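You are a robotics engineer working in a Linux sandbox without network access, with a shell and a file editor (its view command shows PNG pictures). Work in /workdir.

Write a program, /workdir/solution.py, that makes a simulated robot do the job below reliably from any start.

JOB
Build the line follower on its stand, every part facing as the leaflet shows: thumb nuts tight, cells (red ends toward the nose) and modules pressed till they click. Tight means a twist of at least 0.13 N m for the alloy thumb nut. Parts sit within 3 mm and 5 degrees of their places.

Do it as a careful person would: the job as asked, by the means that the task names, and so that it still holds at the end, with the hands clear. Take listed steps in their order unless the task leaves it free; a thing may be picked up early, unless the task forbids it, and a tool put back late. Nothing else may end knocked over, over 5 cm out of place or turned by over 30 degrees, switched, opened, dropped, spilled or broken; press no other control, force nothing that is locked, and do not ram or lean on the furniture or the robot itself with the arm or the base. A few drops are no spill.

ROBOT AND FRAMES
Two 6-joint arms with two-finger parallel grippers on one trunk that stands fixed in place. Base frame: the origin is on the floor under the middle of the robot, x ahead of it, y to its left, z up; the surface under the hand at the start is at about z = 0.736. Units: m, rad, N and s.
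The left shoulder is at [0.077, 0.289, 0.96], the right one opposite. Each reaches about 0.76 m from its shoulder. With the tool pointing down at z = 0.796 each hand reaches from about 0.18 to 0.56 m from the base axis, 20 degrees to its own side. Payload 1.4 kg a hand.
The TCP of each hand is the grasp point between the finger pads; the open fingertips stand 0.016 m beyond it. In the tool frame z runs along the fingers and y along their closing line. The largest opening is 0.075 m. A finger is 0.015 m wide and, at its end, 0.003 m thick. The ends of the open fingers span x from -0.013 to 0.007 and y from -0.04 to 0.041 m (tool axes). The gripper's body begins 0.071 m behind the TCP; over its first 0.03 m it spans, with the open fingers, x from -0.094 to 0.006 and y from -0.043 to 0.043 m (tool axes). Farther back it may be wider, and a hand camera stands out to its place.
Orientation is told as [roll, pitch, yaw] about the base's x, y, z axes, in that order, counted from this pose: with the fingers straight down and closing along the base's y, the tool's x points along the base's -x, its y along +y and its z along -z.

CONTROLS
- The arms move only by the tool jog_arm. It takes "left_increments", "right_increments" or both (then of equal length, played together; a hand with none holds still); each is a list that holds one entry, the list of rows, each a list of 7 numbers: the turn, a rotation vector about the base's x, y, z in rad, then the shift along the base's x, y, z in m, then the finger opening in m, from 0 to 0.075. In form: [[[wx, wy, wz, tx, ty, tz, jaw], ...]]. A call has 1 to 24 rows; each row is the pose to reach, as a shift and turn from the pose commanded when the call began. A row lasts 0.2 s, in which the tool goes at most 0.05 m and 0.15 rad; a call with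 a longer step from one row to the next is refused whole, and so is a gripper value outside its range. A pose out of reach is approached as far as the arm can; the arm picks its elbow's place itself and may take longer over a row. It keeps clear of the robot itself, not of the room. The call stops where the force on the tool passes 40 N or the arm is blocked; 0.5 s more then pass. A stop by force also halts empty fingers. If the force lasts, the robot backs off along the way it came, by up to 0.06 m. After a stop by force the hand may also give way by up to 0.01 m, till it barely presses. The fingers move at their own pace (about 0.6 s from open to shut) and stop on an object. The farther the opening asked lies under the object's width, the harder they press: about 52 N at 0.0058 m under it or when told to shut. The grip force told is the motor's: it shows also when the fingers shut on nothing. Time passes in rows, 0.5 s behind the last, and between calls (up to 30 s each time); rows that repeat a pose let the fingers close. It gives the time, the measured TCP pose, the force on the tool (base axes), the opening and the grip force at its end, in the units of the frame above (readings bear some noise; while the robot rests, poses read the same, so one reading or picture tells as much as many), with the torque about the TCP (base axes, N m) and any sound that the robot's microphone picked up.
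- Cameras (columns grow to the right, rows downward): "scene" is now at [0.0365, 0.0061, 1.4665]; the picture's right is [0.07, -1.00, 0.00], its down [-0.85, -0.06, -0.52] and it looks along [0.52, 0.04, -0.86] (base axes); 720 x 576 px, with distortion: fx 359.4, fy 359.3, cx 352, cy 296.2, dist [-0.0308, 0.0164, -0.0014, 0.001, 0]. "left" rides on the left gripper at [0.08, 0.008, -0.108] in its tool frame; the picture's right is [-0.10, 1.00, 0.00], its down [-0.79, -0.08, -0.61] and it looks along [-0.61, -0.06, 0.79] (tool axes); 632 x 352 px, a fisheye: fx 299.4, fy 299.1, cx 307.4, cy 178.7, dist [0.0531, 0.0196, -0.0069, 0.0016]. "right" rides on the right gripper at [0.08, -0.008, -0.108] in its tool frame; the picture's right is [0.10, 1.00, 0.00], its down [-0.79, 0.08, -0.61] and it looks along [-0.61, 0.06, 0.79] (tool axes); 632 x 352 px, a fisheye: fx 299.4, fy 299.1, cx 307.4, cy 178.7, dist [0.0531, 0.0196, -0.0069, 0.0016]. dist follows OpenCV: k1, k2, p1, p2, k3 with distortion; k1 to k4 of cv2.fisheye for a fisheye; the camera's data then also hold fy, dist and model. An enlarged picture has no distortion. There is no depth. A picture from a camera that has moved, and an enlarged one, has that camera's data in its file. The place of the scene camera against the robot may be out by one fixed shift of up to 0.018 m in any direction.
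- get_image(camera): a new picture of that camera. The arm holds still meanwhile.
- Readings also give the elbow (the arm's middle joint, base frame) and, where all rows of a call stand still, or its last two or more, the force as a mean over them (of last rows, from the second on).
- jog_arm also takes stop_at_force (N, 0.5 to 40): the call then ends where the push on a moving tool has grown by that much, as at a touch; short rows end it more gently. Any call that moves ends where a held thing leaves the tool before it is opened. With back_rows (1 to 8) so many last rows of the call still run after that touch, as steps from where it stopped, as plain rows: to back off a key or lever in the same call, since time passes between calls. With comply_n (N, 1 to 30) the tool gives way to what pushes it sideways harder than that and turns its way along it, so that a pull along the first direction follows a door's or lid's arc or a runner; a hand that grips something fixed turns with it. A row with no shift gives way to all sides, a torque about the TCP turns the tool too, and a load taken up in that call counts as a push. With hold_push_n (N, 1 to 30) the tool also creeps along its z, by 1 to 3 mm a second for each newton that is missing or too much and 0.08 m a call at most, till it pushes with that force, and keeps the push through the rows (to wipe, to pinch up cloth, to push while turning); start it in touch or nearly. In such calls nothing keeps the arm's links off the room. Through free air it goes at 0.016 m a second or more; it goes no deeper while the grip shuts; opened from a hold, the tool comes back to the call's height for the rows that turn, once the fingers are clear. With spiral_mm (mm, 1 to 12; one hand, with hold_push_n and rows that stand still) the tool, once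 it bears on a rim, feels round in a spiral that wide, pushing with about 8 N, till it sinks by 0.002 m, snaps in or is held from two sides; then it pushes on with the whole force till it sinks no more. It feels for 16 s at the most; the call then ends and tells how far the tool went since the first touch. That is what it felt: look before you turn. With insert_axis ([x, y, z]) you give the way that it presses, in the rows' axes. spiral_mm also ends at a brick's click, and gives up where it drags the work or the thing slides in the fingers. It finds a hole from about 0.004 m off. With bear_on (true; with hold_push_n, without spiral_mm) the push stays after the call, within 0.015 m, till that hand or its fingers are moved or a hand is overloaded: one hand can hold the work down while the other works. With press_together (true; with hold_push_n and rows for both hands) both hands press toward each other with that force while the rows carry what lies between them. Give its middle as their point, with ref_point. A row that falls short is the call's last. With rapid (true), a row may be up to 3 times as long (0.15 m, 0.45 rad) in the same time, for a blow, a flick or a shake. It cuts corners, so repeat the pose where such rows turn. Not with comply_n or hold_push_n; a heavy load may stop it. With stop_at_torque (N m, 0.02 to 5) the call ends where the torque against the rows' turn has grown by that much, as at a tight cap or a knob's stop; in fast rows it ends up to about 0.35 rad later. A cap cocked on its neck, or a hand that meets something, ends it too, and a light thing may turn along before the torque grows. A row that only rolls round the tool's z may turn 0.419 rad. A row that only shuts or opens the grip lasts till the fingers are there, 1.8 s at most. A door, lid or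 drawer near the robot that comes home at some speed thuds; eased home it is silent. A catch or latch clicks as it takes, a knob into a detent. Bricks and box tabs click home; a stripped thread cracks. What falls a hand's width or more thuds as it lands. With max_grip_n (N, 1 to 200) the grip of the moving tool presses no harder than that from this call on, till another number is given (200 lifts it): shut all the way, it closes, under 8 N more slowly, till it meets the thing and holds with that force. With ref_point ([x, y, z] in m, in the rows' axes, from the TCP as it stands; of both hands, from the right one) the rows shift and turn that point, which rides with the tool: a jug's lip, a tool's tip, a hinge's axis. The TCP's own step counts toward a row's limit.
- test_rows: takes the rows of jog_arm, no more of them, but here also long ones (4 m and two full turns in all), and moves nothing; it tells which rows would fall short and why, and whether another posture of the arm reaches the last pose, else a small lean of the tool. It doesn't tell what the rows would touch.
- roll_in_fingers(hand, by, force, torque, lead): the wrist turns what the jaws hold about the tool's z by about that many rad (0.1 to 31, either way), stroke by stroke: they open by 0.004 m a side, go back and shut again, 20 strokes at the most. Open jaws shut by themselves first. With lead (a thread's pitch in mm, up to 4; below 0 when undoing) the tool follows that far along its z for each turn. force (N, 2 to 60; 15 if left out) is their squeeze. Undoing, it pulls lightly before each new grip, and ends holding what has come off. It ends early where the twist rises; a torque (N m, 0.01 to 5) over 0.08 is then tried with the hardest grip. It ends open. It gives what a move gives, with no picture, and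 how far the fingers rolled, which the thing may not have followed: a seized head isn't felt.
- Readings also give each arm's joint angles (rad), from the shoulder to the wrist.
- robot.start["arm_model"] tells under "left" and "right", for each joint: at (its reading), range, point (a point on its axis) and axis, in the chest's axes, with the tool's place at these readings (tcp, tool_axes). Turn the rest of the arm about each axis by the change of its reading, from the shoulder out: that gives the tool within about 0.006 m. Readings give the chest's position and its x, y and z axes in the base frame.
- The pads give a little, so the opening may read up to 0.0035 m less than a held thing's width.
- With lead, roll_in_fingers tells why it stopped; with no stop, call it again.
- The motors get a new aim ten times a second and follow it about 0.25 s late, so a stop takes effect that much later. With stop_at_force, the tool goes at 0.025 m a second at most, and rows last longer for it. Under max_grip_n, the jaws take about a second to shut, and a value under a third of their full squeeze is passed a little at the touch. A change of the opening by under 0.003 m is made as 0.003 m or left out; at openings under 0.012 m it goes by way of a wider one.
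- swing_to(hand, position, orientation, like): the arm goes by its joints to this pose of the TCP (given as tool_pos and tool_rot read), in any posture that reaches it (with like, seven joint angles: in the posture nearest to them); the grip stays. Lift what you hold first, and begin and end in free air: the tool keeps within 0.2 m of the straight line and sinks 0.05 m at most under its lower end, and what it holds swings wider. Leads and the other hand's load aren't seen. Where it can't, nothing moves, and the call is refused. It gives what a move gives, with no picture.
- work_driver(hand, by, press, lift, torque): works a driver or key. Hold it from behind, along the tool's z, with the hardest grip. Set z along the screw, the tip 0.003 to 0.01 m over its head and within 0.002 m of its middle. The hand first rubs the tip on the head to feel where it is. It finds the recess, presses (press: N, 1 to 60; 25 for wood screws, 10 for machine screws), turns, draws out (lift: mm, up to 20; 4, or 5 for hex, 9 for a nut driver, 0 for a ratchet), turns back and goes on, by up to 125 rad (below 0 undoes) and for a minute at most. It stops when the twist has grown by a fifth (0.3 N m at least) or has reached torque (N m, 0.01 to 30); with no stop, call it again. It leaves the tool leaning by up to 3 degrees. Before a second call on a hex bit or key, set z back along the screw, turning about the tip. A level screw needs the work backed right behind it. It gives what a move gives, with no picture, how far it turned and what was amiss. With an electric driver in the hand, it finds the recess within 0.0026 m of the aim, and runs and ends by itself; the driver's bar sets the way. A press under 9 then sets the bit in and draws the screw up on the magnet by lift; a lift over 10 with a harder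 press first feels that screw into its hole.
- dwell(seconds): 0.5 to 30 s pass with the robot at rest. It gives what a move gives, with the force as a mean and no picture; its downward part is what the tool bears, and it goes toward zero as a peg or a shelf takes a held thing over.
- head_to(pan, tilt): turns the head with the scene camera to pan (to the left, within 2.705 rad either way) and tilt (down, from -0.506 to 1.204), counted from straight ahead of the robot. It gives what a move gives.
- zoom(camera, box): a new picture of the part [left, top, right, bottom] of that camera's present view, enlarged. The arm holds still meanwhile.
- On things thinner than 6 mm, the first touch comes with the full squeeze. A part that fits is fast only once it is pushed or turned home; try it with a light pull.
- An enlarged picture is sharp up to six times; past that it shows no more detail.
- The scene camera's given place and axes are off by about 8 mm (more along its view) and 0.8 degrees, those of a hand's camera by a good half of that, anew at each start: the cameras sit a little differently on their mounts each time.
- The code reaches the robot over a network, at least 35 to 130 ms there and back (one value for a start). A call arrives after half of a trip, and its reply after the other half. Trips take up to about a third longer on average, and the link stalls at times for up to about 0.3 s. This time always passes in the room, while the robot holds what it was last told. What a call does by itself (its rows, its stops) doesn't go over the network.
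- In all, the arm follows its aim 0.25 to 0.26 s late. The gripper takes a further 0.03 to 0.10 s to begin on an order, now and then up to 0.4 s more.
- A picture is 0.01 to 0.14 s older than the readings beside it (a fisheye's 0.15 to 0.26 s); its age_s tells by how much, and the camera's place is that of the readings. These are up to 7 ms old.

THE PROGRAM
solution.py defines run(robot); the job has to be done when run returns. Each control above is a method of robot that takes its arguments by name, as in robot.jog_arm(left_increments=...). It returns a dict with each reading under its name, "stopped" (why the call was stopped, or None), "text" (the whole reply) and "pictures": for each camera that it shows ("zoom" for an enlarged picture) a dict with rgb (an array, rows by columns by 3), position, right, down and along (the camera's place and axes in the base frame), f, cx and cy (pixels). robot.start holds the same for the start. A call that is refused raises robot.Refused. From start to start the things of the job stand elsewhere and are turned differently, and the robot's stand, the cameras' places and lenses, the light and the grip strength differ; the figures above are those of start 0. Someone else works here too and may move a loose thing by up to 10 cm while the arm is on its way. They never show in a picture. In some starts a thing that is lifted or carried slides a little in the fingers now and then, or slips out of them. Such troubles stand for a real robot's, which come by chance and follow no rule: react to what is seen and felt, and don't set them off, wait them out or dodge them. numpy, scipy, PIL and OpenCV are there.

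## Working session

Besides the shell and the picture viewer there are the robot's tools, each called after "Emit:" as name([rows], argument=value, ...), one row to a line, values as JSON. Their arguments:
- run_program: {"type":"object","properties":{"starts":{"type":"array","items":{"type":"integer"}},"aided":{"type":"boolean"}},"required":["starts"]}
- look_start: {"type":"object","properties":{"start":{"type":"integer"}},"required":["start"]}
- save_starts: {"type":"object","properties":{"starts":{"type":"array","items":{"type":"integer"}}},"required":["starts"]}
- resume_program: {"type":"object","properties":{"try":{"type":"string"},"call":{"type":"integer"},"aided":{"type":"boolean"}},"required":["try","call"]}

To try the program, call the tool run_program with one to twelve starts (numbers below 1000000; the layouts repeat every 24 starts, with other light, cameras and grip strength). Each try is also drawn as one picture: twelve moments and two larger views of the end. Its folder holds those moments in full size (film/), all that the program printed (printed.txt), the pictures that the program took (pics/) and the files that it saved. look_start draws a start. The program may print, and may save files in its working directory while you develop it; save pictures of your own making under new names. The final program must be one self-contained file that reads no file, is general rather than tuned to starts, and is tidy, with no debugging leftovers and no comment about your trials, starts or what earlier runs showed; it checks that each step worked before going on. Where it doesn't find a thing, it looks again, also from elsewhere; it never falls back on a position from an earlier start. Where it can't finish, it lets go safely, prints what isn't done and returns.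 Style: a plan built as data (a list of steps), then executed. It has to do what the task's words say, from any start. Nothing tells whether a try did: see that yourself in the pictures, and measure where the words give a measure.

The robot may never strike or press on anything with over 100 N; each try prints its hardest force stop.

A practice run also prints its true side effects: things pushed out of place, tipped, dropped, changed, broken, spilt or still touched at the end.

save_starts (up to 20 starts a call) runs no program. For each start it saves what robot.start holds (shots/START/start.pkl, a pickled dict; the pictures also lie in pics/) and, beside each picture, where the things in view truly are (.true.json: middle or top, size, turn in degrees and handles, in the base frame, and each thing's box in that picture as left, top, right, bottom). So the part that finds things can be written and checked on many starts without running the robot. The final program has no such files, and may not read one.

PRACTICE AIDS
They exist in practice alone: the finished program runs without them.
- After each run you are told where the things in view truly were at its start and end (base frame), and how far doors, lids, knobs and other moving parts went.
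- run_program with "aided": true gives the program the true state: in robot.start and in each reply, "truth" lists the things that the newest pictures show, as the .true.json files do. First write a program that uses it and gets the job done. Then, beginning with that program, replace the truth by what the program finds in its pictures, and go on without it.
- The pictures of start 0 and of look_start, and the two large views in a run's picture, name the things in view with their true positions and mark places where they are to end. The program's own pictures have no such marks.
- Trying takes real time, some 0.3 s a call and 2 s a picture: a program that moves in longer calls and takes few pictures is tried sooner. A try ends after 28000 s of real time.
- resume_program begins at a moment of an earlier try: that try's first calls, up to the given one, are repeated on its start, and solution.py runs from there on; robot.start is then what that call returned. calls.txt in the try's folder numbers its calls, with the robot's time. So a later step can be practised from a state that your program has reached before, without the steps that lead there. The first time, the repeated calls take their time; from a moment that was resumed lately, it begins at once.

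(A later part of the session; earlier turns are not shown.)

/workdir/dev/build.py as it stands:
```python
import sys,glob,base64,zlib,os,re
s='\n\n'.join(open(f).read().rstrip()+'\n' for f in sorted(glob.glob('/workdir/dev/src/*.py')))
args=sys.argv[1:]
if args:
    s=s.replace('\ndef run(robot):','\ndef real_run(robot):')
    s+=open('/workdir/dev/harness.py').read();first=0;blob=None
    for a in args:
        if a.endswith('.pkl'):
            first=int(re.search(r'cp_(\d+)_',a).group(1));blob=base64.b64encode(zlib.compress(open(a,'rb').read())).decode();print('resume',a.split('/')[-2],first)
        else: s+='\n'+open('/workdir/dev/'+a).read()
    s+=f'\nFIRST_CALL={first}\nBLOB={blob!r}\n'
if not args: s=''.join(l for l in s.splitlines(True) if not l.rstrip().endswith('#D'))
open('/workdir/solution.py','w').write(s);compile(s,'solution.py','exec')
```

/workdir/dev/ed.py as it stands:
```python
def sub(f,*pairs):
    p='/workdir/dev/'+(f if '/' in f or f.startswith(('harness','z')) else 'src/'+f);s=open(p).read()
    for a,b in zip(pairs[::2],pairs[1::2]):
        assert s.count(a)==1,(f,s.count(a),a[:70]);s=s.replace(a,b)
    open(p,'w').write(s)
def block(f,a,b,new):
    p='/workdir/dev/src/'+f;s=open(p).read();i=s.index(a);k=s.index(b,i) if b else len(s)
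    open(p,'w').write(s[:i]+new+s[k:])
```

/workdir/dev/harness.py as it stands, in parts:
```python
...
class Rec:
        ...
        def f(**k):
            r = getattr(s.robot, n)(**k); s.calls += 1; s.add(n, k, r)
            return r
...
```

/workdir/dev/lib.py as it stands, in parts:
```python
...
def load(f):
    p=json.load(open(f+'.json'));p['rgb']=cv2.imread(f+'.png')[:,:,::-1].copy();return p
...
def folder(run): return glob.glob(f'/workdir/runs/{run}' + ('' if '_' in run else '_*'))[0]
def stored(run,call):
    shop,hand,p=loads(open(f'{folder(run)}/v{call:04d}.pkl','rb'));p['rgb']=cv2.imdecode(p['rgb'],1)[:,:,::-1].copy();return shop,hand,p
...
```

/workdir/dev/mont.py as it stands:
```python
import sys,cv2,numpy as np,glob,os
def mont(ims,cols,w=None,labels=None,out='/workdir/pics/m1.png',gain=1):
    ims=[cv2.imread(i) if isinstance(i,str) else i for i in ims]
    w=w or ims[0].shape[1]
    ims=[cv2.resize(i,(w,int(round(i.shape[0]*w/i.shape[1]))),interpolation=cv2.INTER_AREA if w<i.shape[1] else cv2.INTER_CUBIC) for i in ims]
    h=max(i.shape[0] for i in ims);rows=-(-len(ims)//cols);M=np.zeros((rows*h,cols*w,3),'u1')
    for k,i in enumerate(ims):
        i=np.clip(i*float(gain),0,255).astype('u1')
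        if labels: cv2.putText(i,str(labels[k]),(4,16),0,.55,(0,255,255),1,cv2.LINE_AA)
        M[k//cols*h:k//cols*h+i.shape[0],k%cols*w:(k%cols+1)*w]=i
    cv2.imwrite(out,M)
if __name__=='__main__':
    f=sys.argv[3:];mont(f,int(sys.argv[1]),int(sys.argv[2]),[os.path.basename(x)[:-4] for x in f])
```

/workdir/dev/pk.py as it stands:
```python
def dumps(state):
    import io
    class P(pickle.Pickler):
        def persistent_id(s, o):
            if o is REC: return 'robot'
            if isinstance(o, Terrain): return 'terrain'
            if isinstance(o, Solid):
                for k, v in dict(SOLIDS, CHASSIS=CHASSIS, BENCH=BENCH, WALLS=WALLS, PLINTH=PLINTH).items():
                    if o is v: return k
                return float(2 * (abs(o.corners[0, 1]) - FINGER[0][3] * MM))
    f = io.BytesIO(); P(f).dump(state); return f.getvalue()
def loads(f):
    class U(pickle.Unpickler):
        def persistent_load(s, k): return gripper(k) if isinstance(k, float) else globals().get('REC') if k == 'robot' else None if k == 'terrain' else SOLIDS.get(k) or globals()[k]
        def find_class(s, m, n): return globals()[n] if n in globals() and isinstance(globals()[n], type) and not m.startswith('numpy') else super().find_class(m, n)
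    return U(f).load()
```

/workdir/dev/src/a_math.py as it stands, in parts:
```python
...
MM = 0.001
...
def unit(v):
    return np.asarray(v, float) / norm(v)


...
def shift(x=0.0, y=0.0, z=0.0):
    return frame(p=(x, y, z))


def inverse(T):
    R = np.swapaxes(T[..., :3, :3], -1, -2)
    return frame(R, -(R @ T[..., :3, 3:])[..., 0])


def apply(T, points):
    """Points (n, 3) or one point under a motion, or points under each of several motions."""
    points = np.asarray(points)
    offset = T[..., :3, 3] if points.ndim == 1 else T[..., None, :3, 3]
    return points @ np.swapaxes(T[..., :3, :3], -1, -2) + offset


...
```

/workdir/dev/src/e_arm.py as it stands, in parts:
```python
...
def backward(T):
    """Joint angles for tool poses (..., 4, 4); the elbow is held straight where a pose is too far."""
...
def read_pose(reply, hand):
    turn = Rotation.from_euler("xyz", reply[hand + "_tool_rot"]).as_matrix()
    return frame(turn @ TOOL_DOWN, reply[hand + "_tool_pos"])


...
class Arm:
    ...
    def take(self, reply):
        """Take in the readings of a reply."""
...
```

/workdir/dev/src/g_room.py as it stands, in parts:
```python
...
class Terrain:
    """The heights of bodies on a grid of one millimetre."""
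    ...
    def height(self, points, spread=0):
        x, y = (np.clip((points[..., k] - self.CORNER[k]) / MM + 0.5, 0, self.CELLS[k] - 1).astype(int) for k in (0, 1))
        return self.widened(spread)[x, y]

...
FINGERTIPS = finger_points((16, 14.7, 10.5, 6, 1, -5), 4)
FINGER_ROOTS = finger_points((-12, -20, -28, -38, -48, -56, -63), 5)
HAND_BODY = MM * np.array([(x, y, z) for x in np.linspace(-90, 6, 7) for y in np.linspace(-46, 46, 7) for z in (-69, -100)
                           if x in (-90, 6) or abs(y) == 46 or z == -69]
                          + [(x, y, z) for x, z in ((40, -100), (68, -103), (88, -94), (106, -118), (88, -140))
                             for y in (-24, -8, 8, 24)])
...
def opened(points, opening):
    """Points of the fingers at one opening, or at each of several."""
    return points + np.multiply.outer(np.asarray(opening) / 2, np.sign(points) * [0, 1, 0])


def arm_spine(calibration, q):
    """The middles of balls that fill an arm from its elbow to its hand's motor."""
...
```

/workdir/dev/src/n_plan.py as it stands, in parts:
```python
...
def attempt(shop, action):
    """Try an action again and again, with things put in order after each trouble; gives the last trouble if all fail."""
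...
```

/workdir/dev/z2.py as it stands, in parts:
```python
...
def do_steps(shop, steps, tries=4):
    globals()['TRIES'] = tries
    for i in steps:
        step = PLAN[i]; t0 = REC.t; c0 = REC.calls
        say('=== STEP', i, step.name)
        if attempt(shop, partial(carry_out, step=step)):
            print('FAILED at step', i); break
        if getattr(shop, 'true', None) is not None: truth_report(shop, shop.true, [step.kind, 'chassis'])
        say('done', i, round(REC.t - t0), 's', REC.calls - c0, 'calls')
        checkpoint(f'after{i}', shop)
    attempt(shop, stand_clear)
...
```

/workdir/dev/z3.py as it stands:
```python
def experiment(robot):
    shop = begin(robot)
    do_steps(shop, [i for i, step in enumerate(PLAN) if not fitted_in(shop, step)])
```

Emit:
resume_program(try="041_start22", call=853, aided=true)

```text
start 22: the program ran to its end; ended at 1812 s after 193 calls; force stops 0; side effects: none; picture: runs/043_start22/film.png
truly, at the start (base frame, m): drive unit middle [0.503, 0.325, 0.786], turned -83.0 degrees; drive unit middle [0.515, 0.226, 0.786], turned -83.0 degrees; clamp bar middle [0.457, 0.397, 0.768], turned -83.0 degrees; upper deck middle [0.622, -0.253, 0.77], turned -83.0 degrees; lithium cell middle [0.378, 0.373, 0.763], turned 111.0 degrees; line sensor middle [0.471, -0.175, 0.761], turned -83.0 degrees; lithium cell middle [0.428, 0.207, 0.763], turned -83.0 degrees; line sensor middle [0.497, -0.472, 0.749], turned 124.0 degrees; alloy thumb nut middle [0.659, -0.065, 0.759], turned -131.0 degrees; alloy thumb nut middle [0.711, -0.223, 0.759], turned 149.0 degrees; alloy thumb nut middle [0.325, -0.032, 0.747], turned 124.0 degrees; controller board middle [0.569, -0.452, 0.748], turned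 -53.0 degrees; driver module middle [0.413, -0.065, 0.763], turned 1.0 degrees; buzzer module middle [0.679, -0.393, 0.763], turned -94.0 degrees; range sensor middle [0.382, -0.203, 0.75], turned -119.0 degrees; robot chassis middle [0.524, 0.008, 0.791], turned -83.0 degrees
truly, at the end (base frame, m): drive unit middle [0.578, -0.1, 0.79], turned 96.0 degrees; drive unit middle [0.498, -0.109, 0.79], turned -83.0 degrees; clamp bar middle [0.538, -0.104, 0.805], turned -81.0 degrees; upper deck middle [0.526, -0.003, 0.812], turned -83.0 degrees; lithium cell middle [0.508, -0.005, 0.789], turned -83.0 degrees; line sensor middle [0.539, 0.125, 0.787], turned 97.0 degrees; line sensor middle [0.481, 0.118, 0.787], turned 96.0 degrees; alloy thumb nut middle [0.538, -0.104, 0.814], turned 82.0 degrees; alloy thumb nut middle [0.518, 0.056, 0.816], turned 123.0 degrees; alloy thumb nut middle [0.533, -0.063, 0.816], turned -149.0 degrees; controller board middle [0.529, -0.031, 0.82], turned -83.0 degrees; driver module middle [0.526, -0.001, 0.822], turned -83.0 degrees; buzzer module middle [0.522, 0.028, 0.822], turned -83.0 degrees; range sensor middle [0.514, 0.086, 0.796], turned -84.0 degrees
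calls 1046 sim 1812 real 329
```

```bash
cd /workdir/dev; ./K 043 11
```

```text
[853 1502s] === STEP 11 controller
[853 1502s] start controller 24.02 right width 38.0 48.0 skew 0.0 along [0.54 0.35 -0.76] tip [-8.04 0. 5.03] 145
[856 1508s] found off by [-0.03 -0.11 -1.44 0.64 0.98 0.33]
[861 1516s] gripped 36.9 of 38.0 57.5
[863 1517s] stop 19.39 False [170.03 -270. -2.48] tilt 101.12 along [0.63 0.01 -0.78] 54.0
[866 1525s] put down [0.13 0.15 0.07 -0.64 0.22 0.26] [2.79 -1.88 3.39]
[868 1527s] start controller 13.38 right width 46.0 62.0 skew 0.0 along [-0.76 -0. -0.65] tip [2.37 -0.5 8.43] 145
[871 1530s] found off by [0.06 0.09 -1.45 -7.9 -1.25 0.15]
[871 1530s] start controller 13.2 right width 46.0 62.0 skew 0.0 along [-0.76 0.02 -0.65] tip [2.37 -0.5 8.43] 145
[874 1534s] found off by [0.06 0.03 -0.24 0.08 -0.25 -0.08]
[876 1538s] gripped 43.7 of 46.0 57.1
[878 1540s] stop 9.3 False [20. -190. -5.2] tilt 0.0 along [0.32 0.57 -0.76] 62.0
[881 1547s] put down [-0.23 -0.39 -0.08 0.49 -0.88 -1.38] [1.44 -1.4 2.09]
[883 1550s] start controller 4.77 right width 18.0 34.0 skew 0.0 along [-0.43 0.25 -0.87] tip [0. 1.63 4.47] 145
[886 1554s] found off by [-0.37 -0.67 0.67 -1.77 -0.37 0.02]
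[891 1561s] gripped 17.1 of 18.0 42.2
[893 1563s] stop 2.94 True [41.49 0.27 66.17] tilt 0.42 along [-0. 0.5 -0.87] 34.0
[899 1572s] dipped [-0.21 -0.14 0.08 -1.27 1.5 1.47] gate 3.5 [2. -4.18 -0.13]
[901 1576s] pressed 19 0 [-0.22 -0.15 0.21 -1.3 1.82 0.72] [1.19 -2.57 -0.12]
[908 1585s] dipped [-0.33 -0.21 -0.17 0.44 0.06 3.39] gate 3.5 [1.49 -1. 1.7]
[911 1590s] rubbed [0.33 0.3 -0.22 -0.97 1.23 0.68]
[912 1594s] SOUND heard: snap None
[912 1594s] pressed 26 1 [0.36 0.33 -0.21 -1.16 1.61 -0.59] [-1.69 3.42 1.62]
[913 1598s] pressed 30 1 [0.23 0.35 -0.18 -1.33 1.32 -0.81] [1.13 -3.05 -1.72]
[916 1600s] TRUTH contr [40.6 -0.5 66.5] y0 t0 chass [0.2 -0.6 37.5] y0 t0
[916 1600s] done 11 99 s 63 calls
[916 1600s] === STEP 12 range sensor
[916 1600s] start range sensor 13.61 right width 45.0 61.0 skew 0.0 along [-0.14 0.1 -0.99] tip [-4.64 0. 16.49] 145
[919 1608s] found off by [-0.22 0. 0.09 -0.3 -0.04 -0.12]
[923 1615s] gripped 44.1 of 45.0 58.0
[925 1616s] stop 12.71 False [20. -220. -3.9] tilt 90.0 along [-0.15 -0.09 -0.98] 61.0
[927 1620s] slide search 0.55 43.24 0.59 54.72 [-0.13 -1.57 -0.17 0.1 0.05 -0.63]
[928 1623s] put down [-0.29 -0.27 -0.12 0.79 -0.86 -0.05] [-0.89 0.18 4.1]
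[930 1625s] start range sensor 8.73 right width 45.0 61.0 skew 0.0 along [0.56 0.32 -0.77] tip [0.71 0. 12.02] 145
[933 1628s] found off by [0.04 -0.07 -0.29 1.53 1.12 0.37]
[936 1634s] gripped 44.1 of 45.0 58.0
[938 1635s] stop 7.39 False [20. -220. 3.45] tilt 0.0 along [-0.67 0.39 -0.63] 61.0
[941 1642s] put down [0.51 0.4 -0.07 -0.18 1.5 0.77] [1.88 -2.69 4.58]
[943 1645s] start range sensor 2.48 left width 45.0 61.0 skew 0.0 along [0.3 -0.17 -0.94] tip [3.82 0. 13.31] 145
[948 1653s] found off by [0.04 0.03 -0.09 0.44 -0.07 0.05]
[953 1662s] gripped 44.1 of 45.0 57.6
[955 1663s] stop 1.52 True [-78.2 -0. 41.95] tilt 0.0 along [0.36 0. -0.93] 61.0
[960 1673s] dipped [-0.35 -0.52 0.4 0.32 0.47 3.49] gate 3.5 [-1.33 -1.78 1.77]
[963 1677s] rubbed [0.63 -1.11 0.2 0.39 0.26 1.57]
[965 1682s] pressed 19 0 [0.14 -0.04 -0.12 0.12 0.38 1.18] [-0.94 -1.91 0.26]
[967 1685s] SOUND heard: snap None
[967 1685s] pressed 26 1 [0.25 -0.37 -0.2 0.08 0.46 -0.07] [2.98 4.64 2.29]
[968 1688s] pressed 30 1 [0.22 -0.35 -0.2 -0.05 0.27 -0.03] [3.68 7.07 2.23]
[971 1691s] TRUTH range [-78.3 -0.1 42.5] y-1 t0 chass [0.2 -0.6 37.5] y0 t0
[971 1691s] done 12 91 s 55 calls
[971 1691s] === STEP 13 far line sensor
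[971 1691s] start line sensor 7.58 right width 16.0 32.0 skew 0.0 along [-0. 0.17 -0.98] tip [0. -0.12 4.2] 145
[976 1705s] found off by [-0.14 -0.03 -0.04 0.28 0.1 -0.02]
[981 1712s] gripped 14.8 of 16.0 40.4
[983 1714s] stop 6.51 False [20. -210. -4.95] tilt 0.0 along [-0.16 0.1 -0.98] 32.0
[985 1717s] slide search 0.51 24.15 0.51 24.15 [0. 0. 0. 0. -0. 0.]
[986 1720s] put down [-0.12 0.28 -0.01 -0.75 -0.39 1.] [1.62 -1.52 1.39]
[988 1722s] start line sensor 2.79 left width 16.0 32.0 skew 0.0 along [0.3 -0.17 -0.94] tip [0. -0.77 4.26] 145
[993 1731s] found off by [0.04 0.12 0.14 1.93 0.15 0.1]
[998 1739s] gripped 14.8 of 16.0 40.5
[1000 1740s] slide search 0.54 58.42 0.54 59.35 [0.01 0.04 0.02 -0.06 -0.01 0.11]
[1000 1740s] stop 1.44 True [-114.1 29. 33.55] tilt 0.0 along [-0. 0.36 -0.93] 32.0
[1010 1754s] dipped [-0.32 -0.42 0.84 -0.43 -0.18 1.97] gate 3.5 [-0.64 -1.89 3.07]
[1013 1759s] SOUND heard: snap None
[1013 1759s] pressed 19 1 [-0.03 0.18 -0.04 -0.14 -0.4 -0.26] [-1.83 -3.49 -0.77]
[1014 1762s] pressed 26 1 [-0.23 0.28 -0.04 -0.14 -0.4 -0.28] [-0.35 0.43 1.01]
[1017 1764s] TRUTH line [-114. 29.4 33.5] y180 t0 chass [0.2 -0.6 37.5] y0 t0
[1017 1764s] done 13 73 s 46 calls
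[1017 1764s] === STEP 14 near line sensor
[1017 1764s] start line sensor 6.99 right width 16.0 32.0 skew 0.0 along [-0.29 0.57 -0.77] tip [0. 2.45 4.83] 1
[1022 1773s] found off by [-0.07 -0.03 0.03 -0.53 0.88 -0.14]
[1025 1778s] gripped 14.8 of 16.0 41.2
[1027 1780s] stop 5.33 True [-114.1 -29. 33.55] tilt 0.0 along [0. 0.64 -0.77] 32.0
[1036 1793s] dipped [0.12 0.31 -0.32 0.23 -0.24 1.67] gate 3.5 [1.71 -1.64 2.19]
[1038 1797s] SOUND heard: snap None
[1038 1797s] pressed 19 1 [0.07 0.41 -0.45 0.38 1.09 0.32] [0.25 -0.44 0.9]
[1039 1801s] pressed 26 1 [-0.13 0.21 -0.43 0.25 1.23 0.38] [-4.68 3.68 2.62]
[1042 1804s] TRUTH line [-114.1 28.4 33.5] y180 t0 line [-114.2 -30. 33.5] y179 t0 chass [-0.7 -0.5 37.5] y0 t0
[1042 1804s] done 14 40 s 25 calls
```

```bash
cd /workdir/dev; python - <<'E'
from ed import *
sub('z2.py',"            print('FAILED at step', i); break\n","""            print('FAILED at step', i); fails += 1
            if i in (0, 1, 2, 6) or fails > 2 or attempt(shop, recover): break
""","    for i in steps:\n","    fails = 0\n    for i in steps:\n")
E
python build.py z2.py z3.py; ls ../runs/043*/ | grep -v "^v\|^cp"
```

```text
calls.txt
film
film.png
log.pkl
log.txt
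pics
printed.txt
snaps.pkl
solution.py
```

Emit:
run_program(starts=[32,31], aided=true)

```text
start 32: the program ran to its end; ended at 1428 s after 861 calls; force stops 1, the hardest at 48 N; side effects: none; picture: runs/044_start32/film.png
truly, at the start (base frame, m): drive unit middle [0.507, 0.421, 0.777], turned -84.0 degrees; drive unit middle [0.517, 0.321, 0.777], turned -84.0 degrees; clamp bar middle [0.462, 0.493, 0.76], turned -84.0 degrees; upper deck middle [0.615, -0.159, 0.761], turned -84.0 degrees; lithium cell middle [0.426, 0.56, 0.742], turned -106.0 degrees; line sensor middle [0.491, -0.077, 0.752], turned 140.0 degrees; lithium cell middle [0.43, 0.304, 0.754], turned -84.0 degrees; line sensor middle [0.674, -0.166, 0.752], turned -123.0 degrees; alloy thumb nut middle [0.611, 0.192, 0.751], turned -132.0 degrees; alloy thumb nut middle [0.422, 0.131, 0.751], turned 170.0 degrees; alloy thumb nut middle [0.431, -0.101, 0.751], turned -157.0 degrees; controller board middle [0.674, -0.347, 0.739], turned 136.0 degrees; driver module middle [0.518, -0.36, 0.739], turned -53.0 degrees; buzzer module middle [0.369, 0.043, 0.742], turned 178.0 degrees; range sensor middle [0.397, -0.228, 0.741], turned 162.0 degrees
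truly, at the end (base frame, m): drive unit middle [0.574, -0.007, 0.781], turned 95.0 degrees; drive unit middle [0.493, -0.014, 0.781], turned -84.0 degrees; clamp bar middle [0.533, -0.01, 0.796], turned -85.0 degrees; upper deck middle [0.524, 0.091, 0.803], turned -84.0 degrees; lithium cell middle [0.265, 0.057, 0.742], turned 36.0 degrees; line sensor middle [0.491, -0.077, 0.752], turned 140.0 degrees; lithium cell middle [0.541, 0.093, 0.78], turned -85.0 degrees; line sensor middle [0.674, -0.167, 0.752], turned -123.0 degrees; alloy thumb nut middle [0.529, 0.032, 0.808], turned 0.0 degrees; alloy thumb nut middle [0.477, 0.069, 0.753], turned 173.0 degrees; alloy thumb nut middle [0.534, -0.01, 0.805], turned -57.0 degrees; controller board middle [0.674, -0.347, 0.739], turned 136.0 degrees; driver module middle [0.518, -0.36, 0.739], turned -53.0 degrees; buzzer module middle [0.303, 0.227, 0.741], turned -174.0 degrees; range sensor middle [0.397, -0.228, 0.741], turned 162.0 degrees
TROUBLE the fingers do not get round the cell
TROUBLE the fingers do not get round the cell
TROUBLE the fingers do not get round the cell
TROUBLE the fingers do not get round the cell
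FAILED at step 5
TROUBLE the thumb nut does not sit right
TROUBLE the thumb nut does not sit right
TROUBLE the thumb nut does not sit right
TROUBLE the thumb nut does not sit right
FAILED at step 7
TROUBLE the thumb nut does not sit right
TROUBLE the thumb nut is no longer where it was
TROUBLE the fingers do not get round the buzzer
TROUBLE the fingers do not get round the buzzer
TROUBLE the fingers do not get round the buzzer
TROUBLE the fingers do not get round the buzzer
FAILED at step 9
calls 861 sim 1428 real 1876

start 31: the program ran to its end; ended at 1304 s after 779 calls; force stops 0; side effects: none; picture: runs/044_start31/film.png
truly, at the start (base frame, m): drive unit middle [0.455, 0.393, 0.78], turned -76.0 degrees; drive unit middle [0.478, 0.296, 0.78], turned -76.0 degrees; clamp bar middle [0.4, 0.46, 0.763], turned -77.0 degrees; upper deck middle [0.637, -0.168, 0.764], turned -77.0 degrees; lithium cell middle [0.355, 0.231, 0.757], turned 75.0 degrees; line sensor middle [0.641, 0.039, 0.755], turned -125.0 degrees; lithium cell middle [0.393, 0.268, 0.757], turned -77.0 degrees; line sensor middle [0.334, 0.078, 0.743], turned 69.0 degrees; alloy thumb nut middle [0.549, -0.125, 0.754], turned 1.0 degrees; alloy thumb nut middle [0.598, -0.375, 0.744], turned 79.0 degrees; alloy thumb nut middle [0.402, -0.163, 0.742], turned 131.0 degrees; controller board middle [0.603, -0.29, 0.755], turned -7.0 degrees; driver module middle [0.511, -0.378, 0.745], turned -80.0 degrees; buzzer module middle [0.464, -0.382, 0.745], turned 148.0 degrees; range sensor middle [0.658, -0.351, 0.744], turned 62.0 degrees; robot chassis middle [0.511, 0.081, 0.785], turned -77.0 degrees
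truly, at the end (base frame, m): drive unit middle [0.577, -0.02, 0.784], turned 103.0 degrees; drive unit middle [0.497, -0.039, 0.784], turned -77.0 degrees; clamp bar middle [0.537, -0.03, 0.799], turned -80.0 degrees; upper deck middle [0.514, 0.07, 0.806], turned -76.0 degrees; lithium cell middle [0.531, 0.074, 0.783], turned -77.0 degrees; line sensor middle [0.513, 0.199, 0.781], turned -78.0 degrees; lithium cell middle [0.497, 0.066, 0.783], turned -77.0 degrees; line sensor middle [0.457, 0.186, 0.781], turned 103.0 degrees; alloy thumb nut middle [0.537, -0.029, 0.808], turned 180.0 degrees; alloy thumb nut middle [0.598, -0.375, 0.744], turned 79.0 degrees; alloy thumb nut middle [0.528, 0.011, 0.811], turned -172.0 degrees; controller board middle [0.52, 0.041, 0.814], turned -77.0 degrees; driver module middle [0.513, 0.072, 0.816], turned -76.0 degrees; buzzer module middle [0.506, 0.1, 0.816], turned -76.0 degrees; range sensor middle [0.493, 0.158, 0.79], turned -77.0 degrees
TROUBLE the fingers do not get round the thumb nut
TROUBLE the fingers do not get round the thumb nut
TROUBLE the fingers do not get round the thumb nut
TROUBLE the fingers do not get round the thumb nut
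FAILED at step 7
TROUBLE the fingers do not get round the thumb nut
TROUBLE the fingers do not get round the driver
TROUBLE the line sensor is no longer where it was
calls 779 sim 1304 real 1611
```

```bash
cd /workdir/dev; for r in 044_start32 044_start31; do ./L $r 170 | grep -B14 "do not get round" | grep -E "start|at grip|settled|TROUBLE|SOUND" ; echo; done | cut -c1-150
```

```text
[324 572s] SOUND out of reach
[325 573s] at grip [0.39 -0.33 0.09 3.31 1.4 12.14]
[326 573s] SOUND out of reach
[328 575s] SOUND out of reach
[330 576s] SOUND out of reach
[332 578s] SOUND out of reach
[333 579s] settled [0.67 -0.68 0.07 4.71 2.49 12.11] [1.22 1.19 -0.29]
[333 579s] TROUBLE the fingers do not get round the cell
[338 584s] SOUND out of reach
[339 585s] at grip [-0.45 0.16 -0.36 1.61 -0.9 11.48]
[340 586s] SOUND out of reach
[342 587s] SOUND out of reach
[344 588s] SOUND out of reach
[346 590s] SOUND out of reach
[347 591s] settled [-0.07 -0.34 -0.29 4.04 0.95 8.96] [-0.01 -0.21 0.9]
[347 591s] TROUBLE the fingers do not get round the cell
[352 596s] SOUND out of reach
[353 597s] at grip [-0.24 1.3 0.19 -4.68 -2.24 16.12]
[354 598s] SOUND out of reach
[356 599s] SOUND out of reach
[358 600s] SOUND out of reach
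[360 602s] SOUND out of reach
[361 603s] settled [0.68 0.08 0.17 1.15 2.18 12.06] [0.46 -0.44 -0.41]
[361 603s] TROUBLE the fingers do not get round the cell
[366 607s] SOUND out of reach
[367 608s] at grip [-1.52 0.33 -0.37 0.18 -4.62 11.89]
[368 609s] SOUND out of reach
[370 610s] SOUND out of reach
[372 612s] SOUND out of reach
[374 613s] SOUND out of reach
[375 614s] settled [-1.41 0.19 -0.39 1. -4.09 10.51] [0.75 0.42 1.1]
[375 614s] TROUBLE the fingers do not get round the cell
[818 1355s] start buzzer 13.39 left width 16.0 32.0 skew 0.0 along [0.69 -0. -0.72] tip [0. 3.27 8.18] 109
[822 1362s] at grip [-0.52 0.19 1.27 -3.1 3.7 5.46]
[826 1367s] settled [-0.57 0.09 1.21 -2.95 3.47 5.63] [-6.72 -2.68 23.]
[826 1367s] TROUBLE the fingers do not get round the buzzer
[830 1371s] start buzzer 13.03 left width 16.0 32.0 skew 0.0 along [0.69 0. -0.72] tip [0. 3.27 8.18] 109
[834 1387s] at grip [-0.51 -1.02 0.29 1.24 -0.9 7.44]
[838 1392s] settled [-0.5 -1.33 0.49 1.22 -0.56 8.11] [-1.71 -3.11 27.27]
[838 1392s] TROUBLE the fingers do not get round the buzzer
[839 1394s] start buzzer 12.99 left width 16.0 32.0 skew 0.0 along [0.69 0. -0.72] tip [0. 3.27 8.18] 109
[843 1401s] at grip [-0.48 -3.55 1.34 1.63 -1.58 11.86]
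[847 1406s] settled [-0.6 -1.93 0.36 1.54 -3.36 8.81] [-6.68 -5.99 29.76]
[847 1406s] TROUBLE the fingers do not get round the buzzer
[848 1407s] start buzzer 12.99 left width 16.0 32.0 skew 0.0 along [0.69 0. -0.72] tip [0. 3.27 8.18] 109
[852 1416s] SOUND stopped in row 3 (left hand): the force on the tool passed its limit at 48 N (the readings are from after the stop); the commanded p
[853 1416s] at grip [-0.71 0.03 -0.71 2.37 -5.83 5.45]
[857 1421s] settled [-0.45 -1.08 0.46 1.55 -2.87 7.33] [-3.37 -3.79 29.27]
[857 1421s] TROUBLE the fingers do not get round the buzzer

[351 582s] start thumb nut 17.62 right width 17.8 33.8 skew 0.0 along [0.62 0.17 -0.77] tip [-2.29 0.61 8.77] 43
[355 595s] at grip [-0.35 -0.65 0.06 0.73 -0.1 4.86]
[359 599s] settled [-0.26 -0.65 -0.04 0.58 -0.25 4.68] [2.56 -4.73 11.17]
[359 599s] TROUBLE the fingers do not get round the thumb nut
[360 601s] start thumb nut 17.32 right width 17.8 33.8 skew 0.0 along [0.61 0.19 -0.77] tip [-2.29 0.61 8.77] 43
[364 611s] at grip [-0.13 -1.95 0.48 1.35 -0.14 7.18]
[368 615s] settled [-1.36 -1.75 -0.53 1.85 -1.25 6.6] [3.23 -6.17 15.26]
[368 615s] TROUBLE the fingers do not get round the thumb nut
[369 617s] start thumb nut 17.32 right width 17.8 33.8 skew 0.0 along [0.61 0.2 -0.77] tip [-2.29 0.61 8.77] 43
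[373 627s] at grip [-1.17 -3.41 0.74 5.01 -3.62 9.97]
[377 632s] settled [-1.06 -1.23 -0.39 1.48 -1.04 5.4] [3.55 -6.15 16.76]
[377 632s] TROUBLE the fingers do not get round the thumb nut
[381 642s] start thumb nut 17.32 right width 17.8 33.8 skew 0.0 along [0.62 0.17 -0.77] tip [-2.29 0.61 8.77] 43
[385 648s] at grip [0.33 -2.48 0.09 2.85 0.56 8.29]
[389 652s] settled [-0.31 -1.53 -0.26 1.74 -0.37 6.19] [4.44 -6.18 17.06]
[389 652s] TROUBLE the fingers do not get round the thumb nut
[390 654s] start thumb nut 17.38 right width 17.8 33.8 skew 0.0 along [0.62 0.18 -0.77] tip [-2.29 0.61 8.77] 43
[394 664s] at grip [-2.14 -3.58 1.34 3.47 -5.27 10.13]
[398 669s] settled [-1.23 -2.01 -0.28 6.05 -1.88 8.26] [0.27 -1.39 8.09]
[398 669s] TROUBLE the fingers do not get round the thumb nut
[566 972s] start driver 7.56 right width 28.0 44.0 skew 0.0 along [-0.17 0.01 -0.98] tip [-1.85 0. 4.55] 253
[572 989s] at grip [0.23 -0.5 -0.1 2.32 1.03 -3.72]
[576 994s] settled [0.41 0.88 -1.29 7.09 -4.14 -0.02] [-2.85 -2.94 1.35]
[576 994s] TROUBLE the fingers do not get round the driver
```

```bash
cd /workdir/dev; cat > w9.py <<'E'
from lib import *
run=sys.argv[1];L=pickle.load(open(folder(run)+'/log.pkl','rb'));first=int(os.environ.get('F',0))
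for c in map(int,sys.argv[2:]):
    n,k,e,t=L[c-first];h=[x for x in ('left','right') if x+'_increments' in k or k.get('hand')==x][0]
    print(c,n,h,[l for l in e['text'].splitlines() if not l.startswith(('left_','right_','chest','head','time'))])
    T=read_pose(e,h);print('  q',backward(inverse(shift(.06,.3 if h=='left' else -.3,.96))@T),'tcp',T[:3,3],'x',T[:3,0],'z',T[:3,2],'elbow',e[h+'_elbow'],'F',e[h+'_ft_force'],'T',e[h+'_wrist_torque'])
    F,M=T[:3,:3].T@e[h+'_ft_force'],T[:3,:3].T@e[h+'_wrist_torque'];print('  line of force (tool):',np.cross(F,M)/(F@F)/MM,unit(F))
E
python w9.py 044_start32 324 352 826 838 847;python w9.py 044_start31 359 377 389 572 576
```

```text
324 jog_arm left ["left hand out of reach, approached as far as the arm can: row 2 (row 2: the arm would meet the robot's body; short by 0.007 m and 0.0 rad)", "left joints allow a turn about the tool's z of: [0.0, -0.524]"]
  q [-0.851  0.527  0.491  0.575 -0.202 -1.52 ] tcp [0.267 0.049 0.765] x [-0.772 -0.603 -0.2  ] z [ 0.137  0.149 -0.979] elbow [0.161, 0.1851, 1.1878] F [-1.1, -0.7, 2.8] T [0.06, -0.02, 0.01]
  line of force (tool): [-16.622  11.735  -3.074] [ 0.231  0.073 -0.97 ]
352 jog_arm left ["left hand out of reach, approached as far as the arm can: row 1 (row 1: the arm would meet the robot's body; short by 0.02 m and 0.017 rad)", "left joints allow a turn about the tool's z of: [0.0, -0.524]"]
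  q [-0.85   0.509  0.498  0.614 -0.209 -1.523] tcp [0.262 0.057 0.77 ] x [-0.772 -0.602 -0.205] z [ 0.124  0.174 -0.977] elbow [0.158, 0.1881, 1.19] F [-0.1, 1.0, 1.9] T [0.07, 0.02, 0.0]
  line of force (tool): [-7.783 26.641 19.207] [-0.425  0.444 -0.789]
826 jog_arm left ["left joints allow a turn about the tool's z of: [3.665, -0.698]"]
  q [ 0.35   0.705  0.828  0.28   0.699 -1.306] tcp [0.303 0.24  0.752] x [ 0.154 -0.73   0.665] z [ 0.048 -0.667 -0.743] elbow [0.2401, 0.3651, 1.1611] F [-3.0, 6.6, 23.0] T [2.74, 0.25, 0.48]
  line of force (tool): [-103.189  -14.074  -50.079] [ 0.416  0.147 -0.898]
838 jog_arm left ["left joints allow a turn about the tool's z of: [3.665, -0.698]"]
  q [ 0.347  0.711  0.832  0.289  0.716 -1.289] tcp [0.299 0.236 0.754] x [ 0.147 -0.717  0.681] z [ 0.04  -0.683 -0.729] elbow [0.2409, 0.365, 1.1599] F [-2.9, 1.6, 27.3] T [2.88, 0.33, -0.05]
  line of force (tool): [-81.23   -2.617 -66.047] [ 0.619  0.168 -0.768]
847 jog_arm left ["left joints allow a turn about the tool's z of: [3.665, -0.698]"]
  q [ 0.355  0.713  0.836  0.293  0.724 -1.281] tcp [0.297 0.237 0.755] x [ 0.151 -0.71   0.688] z [ 0.042 -0.691 -0.722] elbow [0.241, 0.3669, 1.16] F [-6.2, 6.3, 29.8] T [3.28, -0.37, 0.78]
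  line of force (tool): [-85.95  -32.298 -58.955] [ 0.486  0.241 -0.84 ]
359 jog_arm right ["right joints allow a turn about the tool's z of: [3.316, -0.698]"]
  q [ 0.805  0.898  0.231  0.635  0.636 -1.197] tcp [ 0.387 -0.15   0.752] x [ 0.366 -0.7    0.613] z [ 0.321 -0.524 -0.789] elbow [0.217, -0.137, 1.1239] F [-3.9, -3.6, 11.2] T [0.9, 0.17, 0.31]
  line of force (tool): [-48.367 -19.041 -58.026] [ 0.642  0.386 -0.662]
377 jog_arm right ["right joints allow a turn about the tool's z of: [3.491, -0.698]"]
  q [ 0.798  0.9    0.233  0.641  0.643 -1.21 ] tcp [ 0.388 -0.154  0.752] x [ 0.374 -0.689  0.62 ] z [ 0.317 -0.534 -0.784] elbow [0.2181, -0.1381, 1.1239] F [-5.0, -4.9, 16.8] T [1.61, 0.46, 0.58]
  line of force (tool): [-63.808 -16.799 -71.575] [ 0.655  0.354 -0.667]
389 jog_arm right ["right joints allow a turn about the tool's z of: [3.491, -0.698]"]
  q [ 0.789  0.905  0.229  0.638  0.657 -1.206] tcp [ 0.391 -0.157  0.753] x [ 0.359 -0.689  0.63 ] z [ 0.322 -0.543 -0.776] elbow [0.2201, -0.138, 1.1231] F [-4.8, -5.8, 17.1] T [1.64, 0.37, 0.48]
  line of force (tool): [-55.247 -19.571 -72.764] [ 0.699  0.35  -0.624]
572 jog_arm right ["right joints allow a turn about the tool's z of: [0.873, -3.142]"]
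  q [-0.328  1.059 -0.404  0.927 -0.161  1.07 ] tcp [ 0.514 -0.386  0.756] x [-0.175  0.974  0.145] z [ 0.041  0.155 -0.987] elbow [0.297, -0.3811, 1.089] F [7.6, -3.3, -3.4] T [0.07, 0.01, -0.06]
  line of force (tool): [ 2.697  3.556 -3.238] [-0.563  0.748  0.353]
576 jog_arm right ["right joints allow a turn about the tool's z of: [0.873, -3.142]"]
  q [-0.357  1.056 -0.401  0.942 -0.183  1.068] tcp [ 0.509 -0.394  0.758] x [-0.147  0.974  0.172] z [ 0.04   0.18  -0.983] elbow [0.294, -0.3869, 1.09] F [-3.5, 2.1, 1.4] T [0.01, -0.11, 0.07]
  line of force (tool): [ 14.537  19.162 -16.076] [ 0.649 -0.714 -0.264]
```

```bash
cd /workdir/dev; cat > w10.py <<'E'
from lib import *
run=sys.argv[1];L=pickle.load(open(folder(run)+'/log.pkl','rb'));first=int(os.environ.get('F',0))
V=sorted(int(f[-8:-4]) for f in glob.glob(folder(run)+'/v*.pkl'))
for c in map(int,sys.argv[2:]):
    shop,hand,p=stored(run,max(v for v in V if v<=c));hand.take(L[c-first][2]);hand.q=hand.motors;T=hand.pose
    shop.ground=Terrain(shop.fixtures+shop.room);ter=shop.ground;o=[]
    for P in (opened(FINGERTIPS,hand.gap),opened(FINGER_ROOTS,hand.gap),HAND_BODY):
        W=apply(T,P);h=W[:,2]-ter.height(W);o+=[round(h.min()/MM,1),P[h.argmin()]/MM]
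    sp=arm_spine(hand.calibration,hand.q)
    print(c,T[:3,3]/MM,'up',T[2,:3],*o,(sp[:,2]-ter.height(sp))[-4:]/MM)
E
python w10.py 044_start32 822 826 834 843; python w10.py 044_start31 355 359 364 385; F=853 python w10.py 043 866 876 936 941 881; ./M 044_start31 2 500 353 354 044_start32/820 044_start32/821
```

```text
822 [-158.43  -202.887   15.64 ] up [ 0.689  0.01  -0.724] 12.7 [ -6.  -18.7  14.7] 7.2 [-87.858 -40.701 -56.   ] 15.1 [-90. -46. -69.] [191.444 155.364 119.285  94.002]
826 [-158.242 -203.255   15.905] up [ 0.692  0.01  -0.722] 13.0 [ -6.  -18.7  14.7] 7.2 [-87.858 -40.701 -56.   ] 15.0 [-90. -46. -69.] [191.186 155.133 119.081  93.876]
834 [-155.307 -206.571   17.58 ] up [ 0.705  0.01  -0.709] 14.7 [ -6.  -18.4  14.7] 6.9 [-87.858 -40.401 -56.   ] 14.6 [-90. -46. -69.] [189.868 153.933 117.998  93.231]
843 [-155.406 -207.555   21.843] up [ 0.735  0.01  -0.678] 19.3 [ -6.  -18.4  14.7] 6.9 [-87.858 -40.401 -56.   ] 14.0 [-90. -46. -69.] [187.603 151.853 116.103  92.451]
355 [ 205.02  -165.152    7.908] up [ 0.65  0.01 -0.76] 4.6 [ -4.5  -18.95  16.  ] 4.9 [-87.858 -41.401 -56.   ] 13.3 [-90. -46. -69.] [192.322 156.351 120.38   93.697]
359 [ 204.706 -165.662    7.06 ] up [ 0.648  0.008 -0.761] 3.8 [ -4.5 -18.9  16. ] 4.4 [-87.858 -41.351 -56.   ] 12.8 [-90. -46. -69.] [191.799 155.836 119.874  93.136]
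364 [ 205.666 -165.463    9.784] up [ 0.666  0.014 -0.745] 6.6 [ -6.  -19.3  14.7] 4.4 [-87.858 -41.301 -56.   ] 12.6 [-90. -46. -69.] [191.232 155.252 119.271  93.117]
385 [ 214.12  -161.507   10.436] up [ 0.675  0.009 -0.738] 7.4 [ -6.   -19.25  14.7 ] 4.1 [-87.858 -41.251 -56.   ] 12.2 [-90. -46. -69.] [190.833 154.911 118.989  93.186]
866 [ 159.938 -269.83    18.298] up [ 0.622 -0.001 -0.783] 15.0 [-4.5  20.75 16.  ] 19.5 [-87.858  43.201 -56.   ] 28.3 [-90.  46. -69.] [199.761 167.342 134.924 107.523]
876 [ 175.197 -272.322    4.657] up [-0.756 -0.002 -0.655] 2.3 [ 6.2 24.6 14.7] 19.8 [  6.2  29.4 -12. ] 11.6 [ 88.  24. -94.] [232.893 196.057 159.22  136.492]
936 [  16.946 -223.191    9.341] up [ 0.643  0.006 -0.766] 6.0 [ -4.5  -24.35  16.  ] 7.5 [-87.858 -46.801 -56.   ] 16.1 [-90. -46. -69.] [190.376 156.272 122.169  95.357]
941 [  30.234 -226.062    9.981] up [-0.777 -0.006 -0.63 ] 7.8 [ 6.2 24.8 14.7] 24.5 [  6.2  29.6 -12. ] 12.7 [ 88.  24. -94.] [211.295 186.498 161.702 139.974]
881 [  17.811 -196.411    7.391] up [ 0.627  0.006 -0.779] 3.9 [ -4.5  -24.15  16.  ] 7.6 [-87.858 -46.601 -56.   ] 16.4 [-90. -46. -69.] [197.211 160.216 123.222  96.035]
```

View /workdir/pics/m1.png

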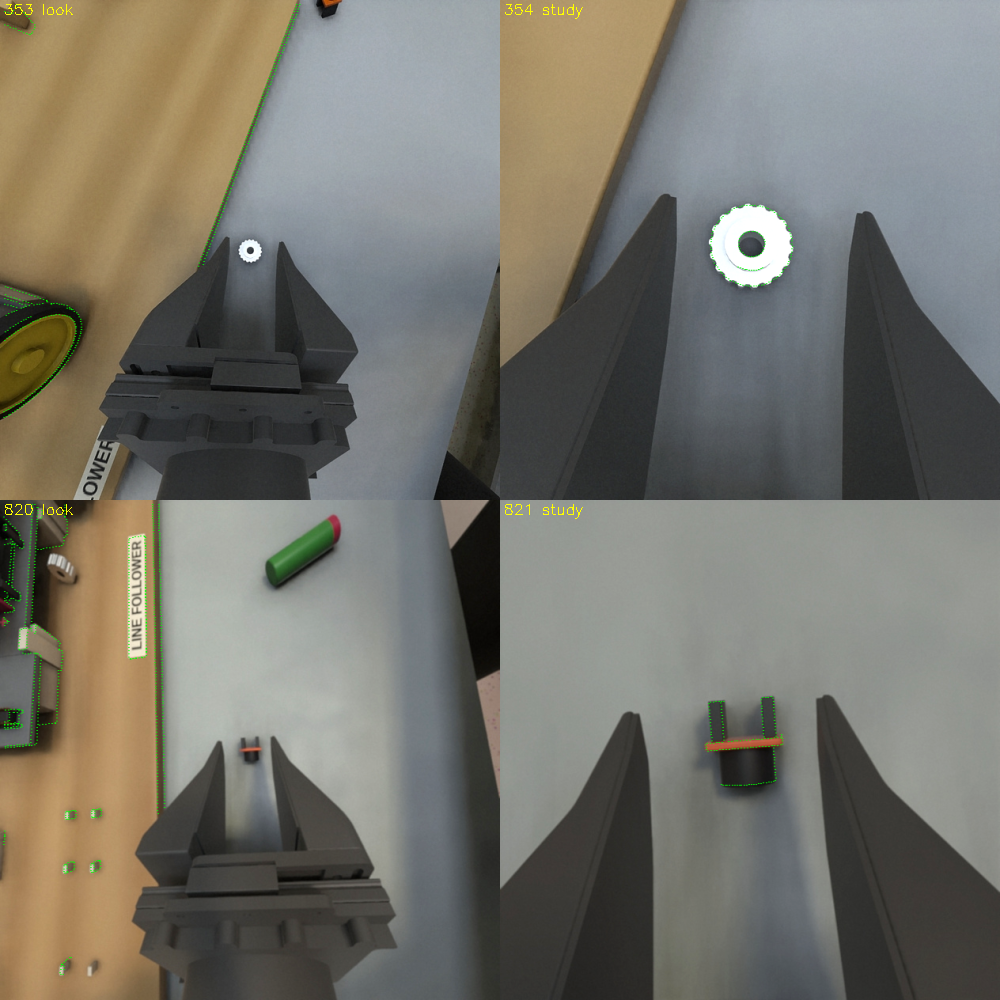

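```bash
cd /workdir/dev; ./L 044_start32 150 | awk '/STEP 6/,/spanner/' | grep -E "STEP|start|stop |dipped|seen|rubbed|TRUTH|TROUBLE|gripped|down|locat|lined" | head -70
```

```text
[376 615s] === STEP 6 upper deck
[376 615s] start deck 7.33 right width 48.7 59.0 skew 0.0 along [0. 0.64 -0.77] tip [13.5 5.59 5.49] 73
[387 632s] gripped 47.3 of 48.7 45.1
[389 634s] stop 3.13 True [12. 0. 58.49] tilt 0.0 along [0. 0.65 -0.76] 59.0
[398 646s] lined [0.13 -0.17 -0.35 -0.11 -0.56 0.67]
[399 647s] dipped [-0.72 -0.23 0.18 0.64 -0.47 8.31] gate 14 [3.16 -3.44 0.6]
[400 648s] down [-0.24 -0.02 0.02 0.35 0.32 0.56] [-0.58 0.34 1.9]
[403 651s] located deck 0.83 [-0.57 0.06 -0.06 0.6 1.02 -0.2]
[403 651s] TRUTH deck [13.1 0.3 58.5] y0 t0 chass [0. -0.3 37.5] y0 t0
[403 651s] === STEP 7 front nut on the deck
[403 651s] start thumb nut 1.23 left width 17.8 33.8 skew 0.0 along [0. 0. -1.] tip [0. -1. 2.5] 1
[413 667s] gripped 15.8 of 17.8 44.6
[415 668s] stop 0.08 True [-48. -0. 63.] tilt 0.0 along [0. -0. -1.] 33.8
[417 672s] down [-4.12 2.73 0.4 -7.96 -13.39 -4.64] [-3.43 -8.72 0.29]
[420 675s] located thumb nut 0.77 [-3.35 2.14 0.49 -8.66 -14.17 -3.47]
[422 678s] located thumb nut 0.88 [-2.32 1.37 0.51 -8.5 -13.93 -3.78]
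[424 681s] located thumb nut 0.78 [-1.51 0.61 0.41 -8.59 -13.89 -4.]
[424 681s] TROUBLE the thumb nut does not sit right
[424 681s] start thumb nut 1.49 left width 17.8 33.8 skew 0.0 along [0.16 0.02 -0.99] tip [0.1 -0.06 2.4] 1
[427 684s] located thumb nut 0.92 [0.29 -0.23 -0.02 -0.04 0.24 -0.24]
[433 691s] gripped 16.6 of 17.8 42.0
[435 693s] stop 0.19 True [-48. 0. 63.] tilt 0.0 along [-0.15 0.09 -0.98] 33.8
[437 697s] down [-4.22 1.51 0.63 -6.74 -13.39 -3.59] [-3.66 -9. 0.49]
[440 700s] located thumb nut 0.3 [0.12 0.03 0.16 0.18 0.85 0.4]
[442 703s] located thumb nut 0.16 [-4.27 1.71 0.64 -6.63 -13.22 -2.42]
[444 706s] located thumb nut 0.47 [-3.74 1.18 0.59 -7.6 -14.83 -3.41]
[444 706s] TROUBLE the thumb nut does not sit right
[444 706s] start thumb nut 1.5 left width 17.8 33.8 skew 0.0 along [-0.02 0.11 -0.99] tip [0. -0.12 2.4] 1
[447 708s] located thumb nut 0.89 [1.51 -0.37 0.07 -0.58 -1.02 0.15]
[450 713s] gripped 15.7 of 17.8 35.4
[452 715s] stop 0.11 True [-48. 0. 63.] tilt 0.0 along [-0.03 0.12 -0.99] 33.8
[454 717s] down [-5.58 1.51 0.44 -2.31 -17.85 -0.25] [-3.46 -11.12 -0.55]
[457 720s] located thumb nut 0.45 [-5.94 1.67 0.39 -2.43 -16.08 2.55]
[459 724s] located thumb nut 0.2 [0.59 -0.19 -0.55 0.74 -0.66 0.79]
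[461 727s] located thumb nut 0.32 [-5.91 1.63 0.36 -1.4 -16.13 2.83]
[461 727s] TROUBLE the thumb nut does not sit right
[461 727s] start thumb nut 1.67 left width 17.8 33.8 skew 0.0 along [-0.07 0.06 -1.] tip [0. -0.12 2.4] 1
[464 730s] located thumb nut 0.41 [0.18 0.2 -0.02 -0.2 -0.14 -0.25]
[470 739s] gripped 15.8 of 17.8 36.0
[472 740s] stop 0.12 True [-48. 0. 63.] tilt 0.0 along [-0.04 0.07 -1.] 33.8
[474 743s] down [-3.85 0.77 -0.07 1.02 -12.04 -2.25] [-1.42 -8.72 0.68]
[477 746s] located thumb nut 0.9 [-3.01 0.57 0. 1.18 -11.57 -1.54]
[479 749s] located thumb nut 0.77 [-2.61 -0.01 0.01 -0.2 -10.39 -2.59]
[481 751s] located thumb nut 0.86 [-2.18 -0.03 -0. 0.11 -11.22 -2.86]
[481 751s] TROUBLE the thumb nut does not sit right
[481 751s] TRUTH thumb [-47.3 -10.5 63.5] y-82 t0 thumb [114.6 -0.2 60.5] y27 t0 chass [1.1 0.5 37.5] y0 t0
[481 751s] === STEP 8 rear nut on the deck
[481 751s] start thumb nut 3.07 left width 17.8 33.8 skew 0.0 along [-0.17 0.26 -0.95] tip [0. 0.77 2.46] 1
[484 754s] located thumb nut 0.83 [0.54 0.65 -0.2 0.54 -0.3 -0.57]
[490 763s] gripped 15.8 of 17.8 45.1
[492 764s] stop 0.83 True [72. 0. 63.] tilt 0.0 along [0.09 0.33 -0.94] 33.8
[494 767s] down [-4.4 8.08 0.56 -41.76 -9.1 -0.59] [-9.88 -6.94 2.45]
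[497 770s] located thumb nut 0.4 [-4.16 8.07 0.53 -40.79 -8.62 5.73]
[499 774s] located thumb nut 0.31 [-4.21 8.03 0.6 -40.59 -8.37 5.51]
[501 778s] located thumb nut 0.45 [-4.23 8.36 0.5 -41.74 -8.8 6.27]
[501 778s] TROUBLE the thumb nut does not sit right
[501 778s] start thumb nut 3.95 left width 17.8 33.8 skew 0.0 along [0.12 0.37 -0.92] tip [0.42 1.58 5.17] 1
[504 781s] located thumb nut 0.35 [0.47 -0.51 -0.02 1.21 -0.1 0.81]
[505 781s] TROUBLE the thumb nut is no longer where it was
[558 870s] start thumb nut 25.81 left width 17.8 33.8 skew 0.0 along [0.09 0.33 -0.94] tip [-0.2 0.74 10.04] 43
[567 889s] gripped 16.4 of 17.8 43.5
[569 890s] stop 22.97 False [170. -200. -5.98] tilt 180.0 along [0.09 0.33 -0.94] 33.8
[572 897s] put down [-1.22 1.13 -1.09 -1.28 -6.01 1.5] [-7.96 -5.26 10.95]
[574 899s] start thumb nut 17.72 right width 17.8 33.8 skew 0.0 along [-0.25 -0.43 -0.87] tip [1.06 -1.83 9.17] 43
[579 908s] start thumb nut 3.02 left width 17.8 33.8 skew 0.0 along [0.16 -0.3 -0.94] tip [1.87 1.87 3.14] 43
[590 926s] gripped 15.7 of 17.8 35.7
[592 927s] stop 0.88 True [72. -0. 63.] tilt 0.0 along [-0.18 0.32 -0.93] 33.8
[601 941s] lined [0.56 0.07 -0.07 -0.32 -0.94 -0.26]
[602 942s] dipped [-1.01 1.27 0.38 -2.12 2.58 -2.14] gate 6.5 [-6.35 -5.9 4.54]
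[602 942s] down [-1.01 1.27 0.38 -2.12 2.58 -2.14] [-6.35 -5.9 4.54]
```

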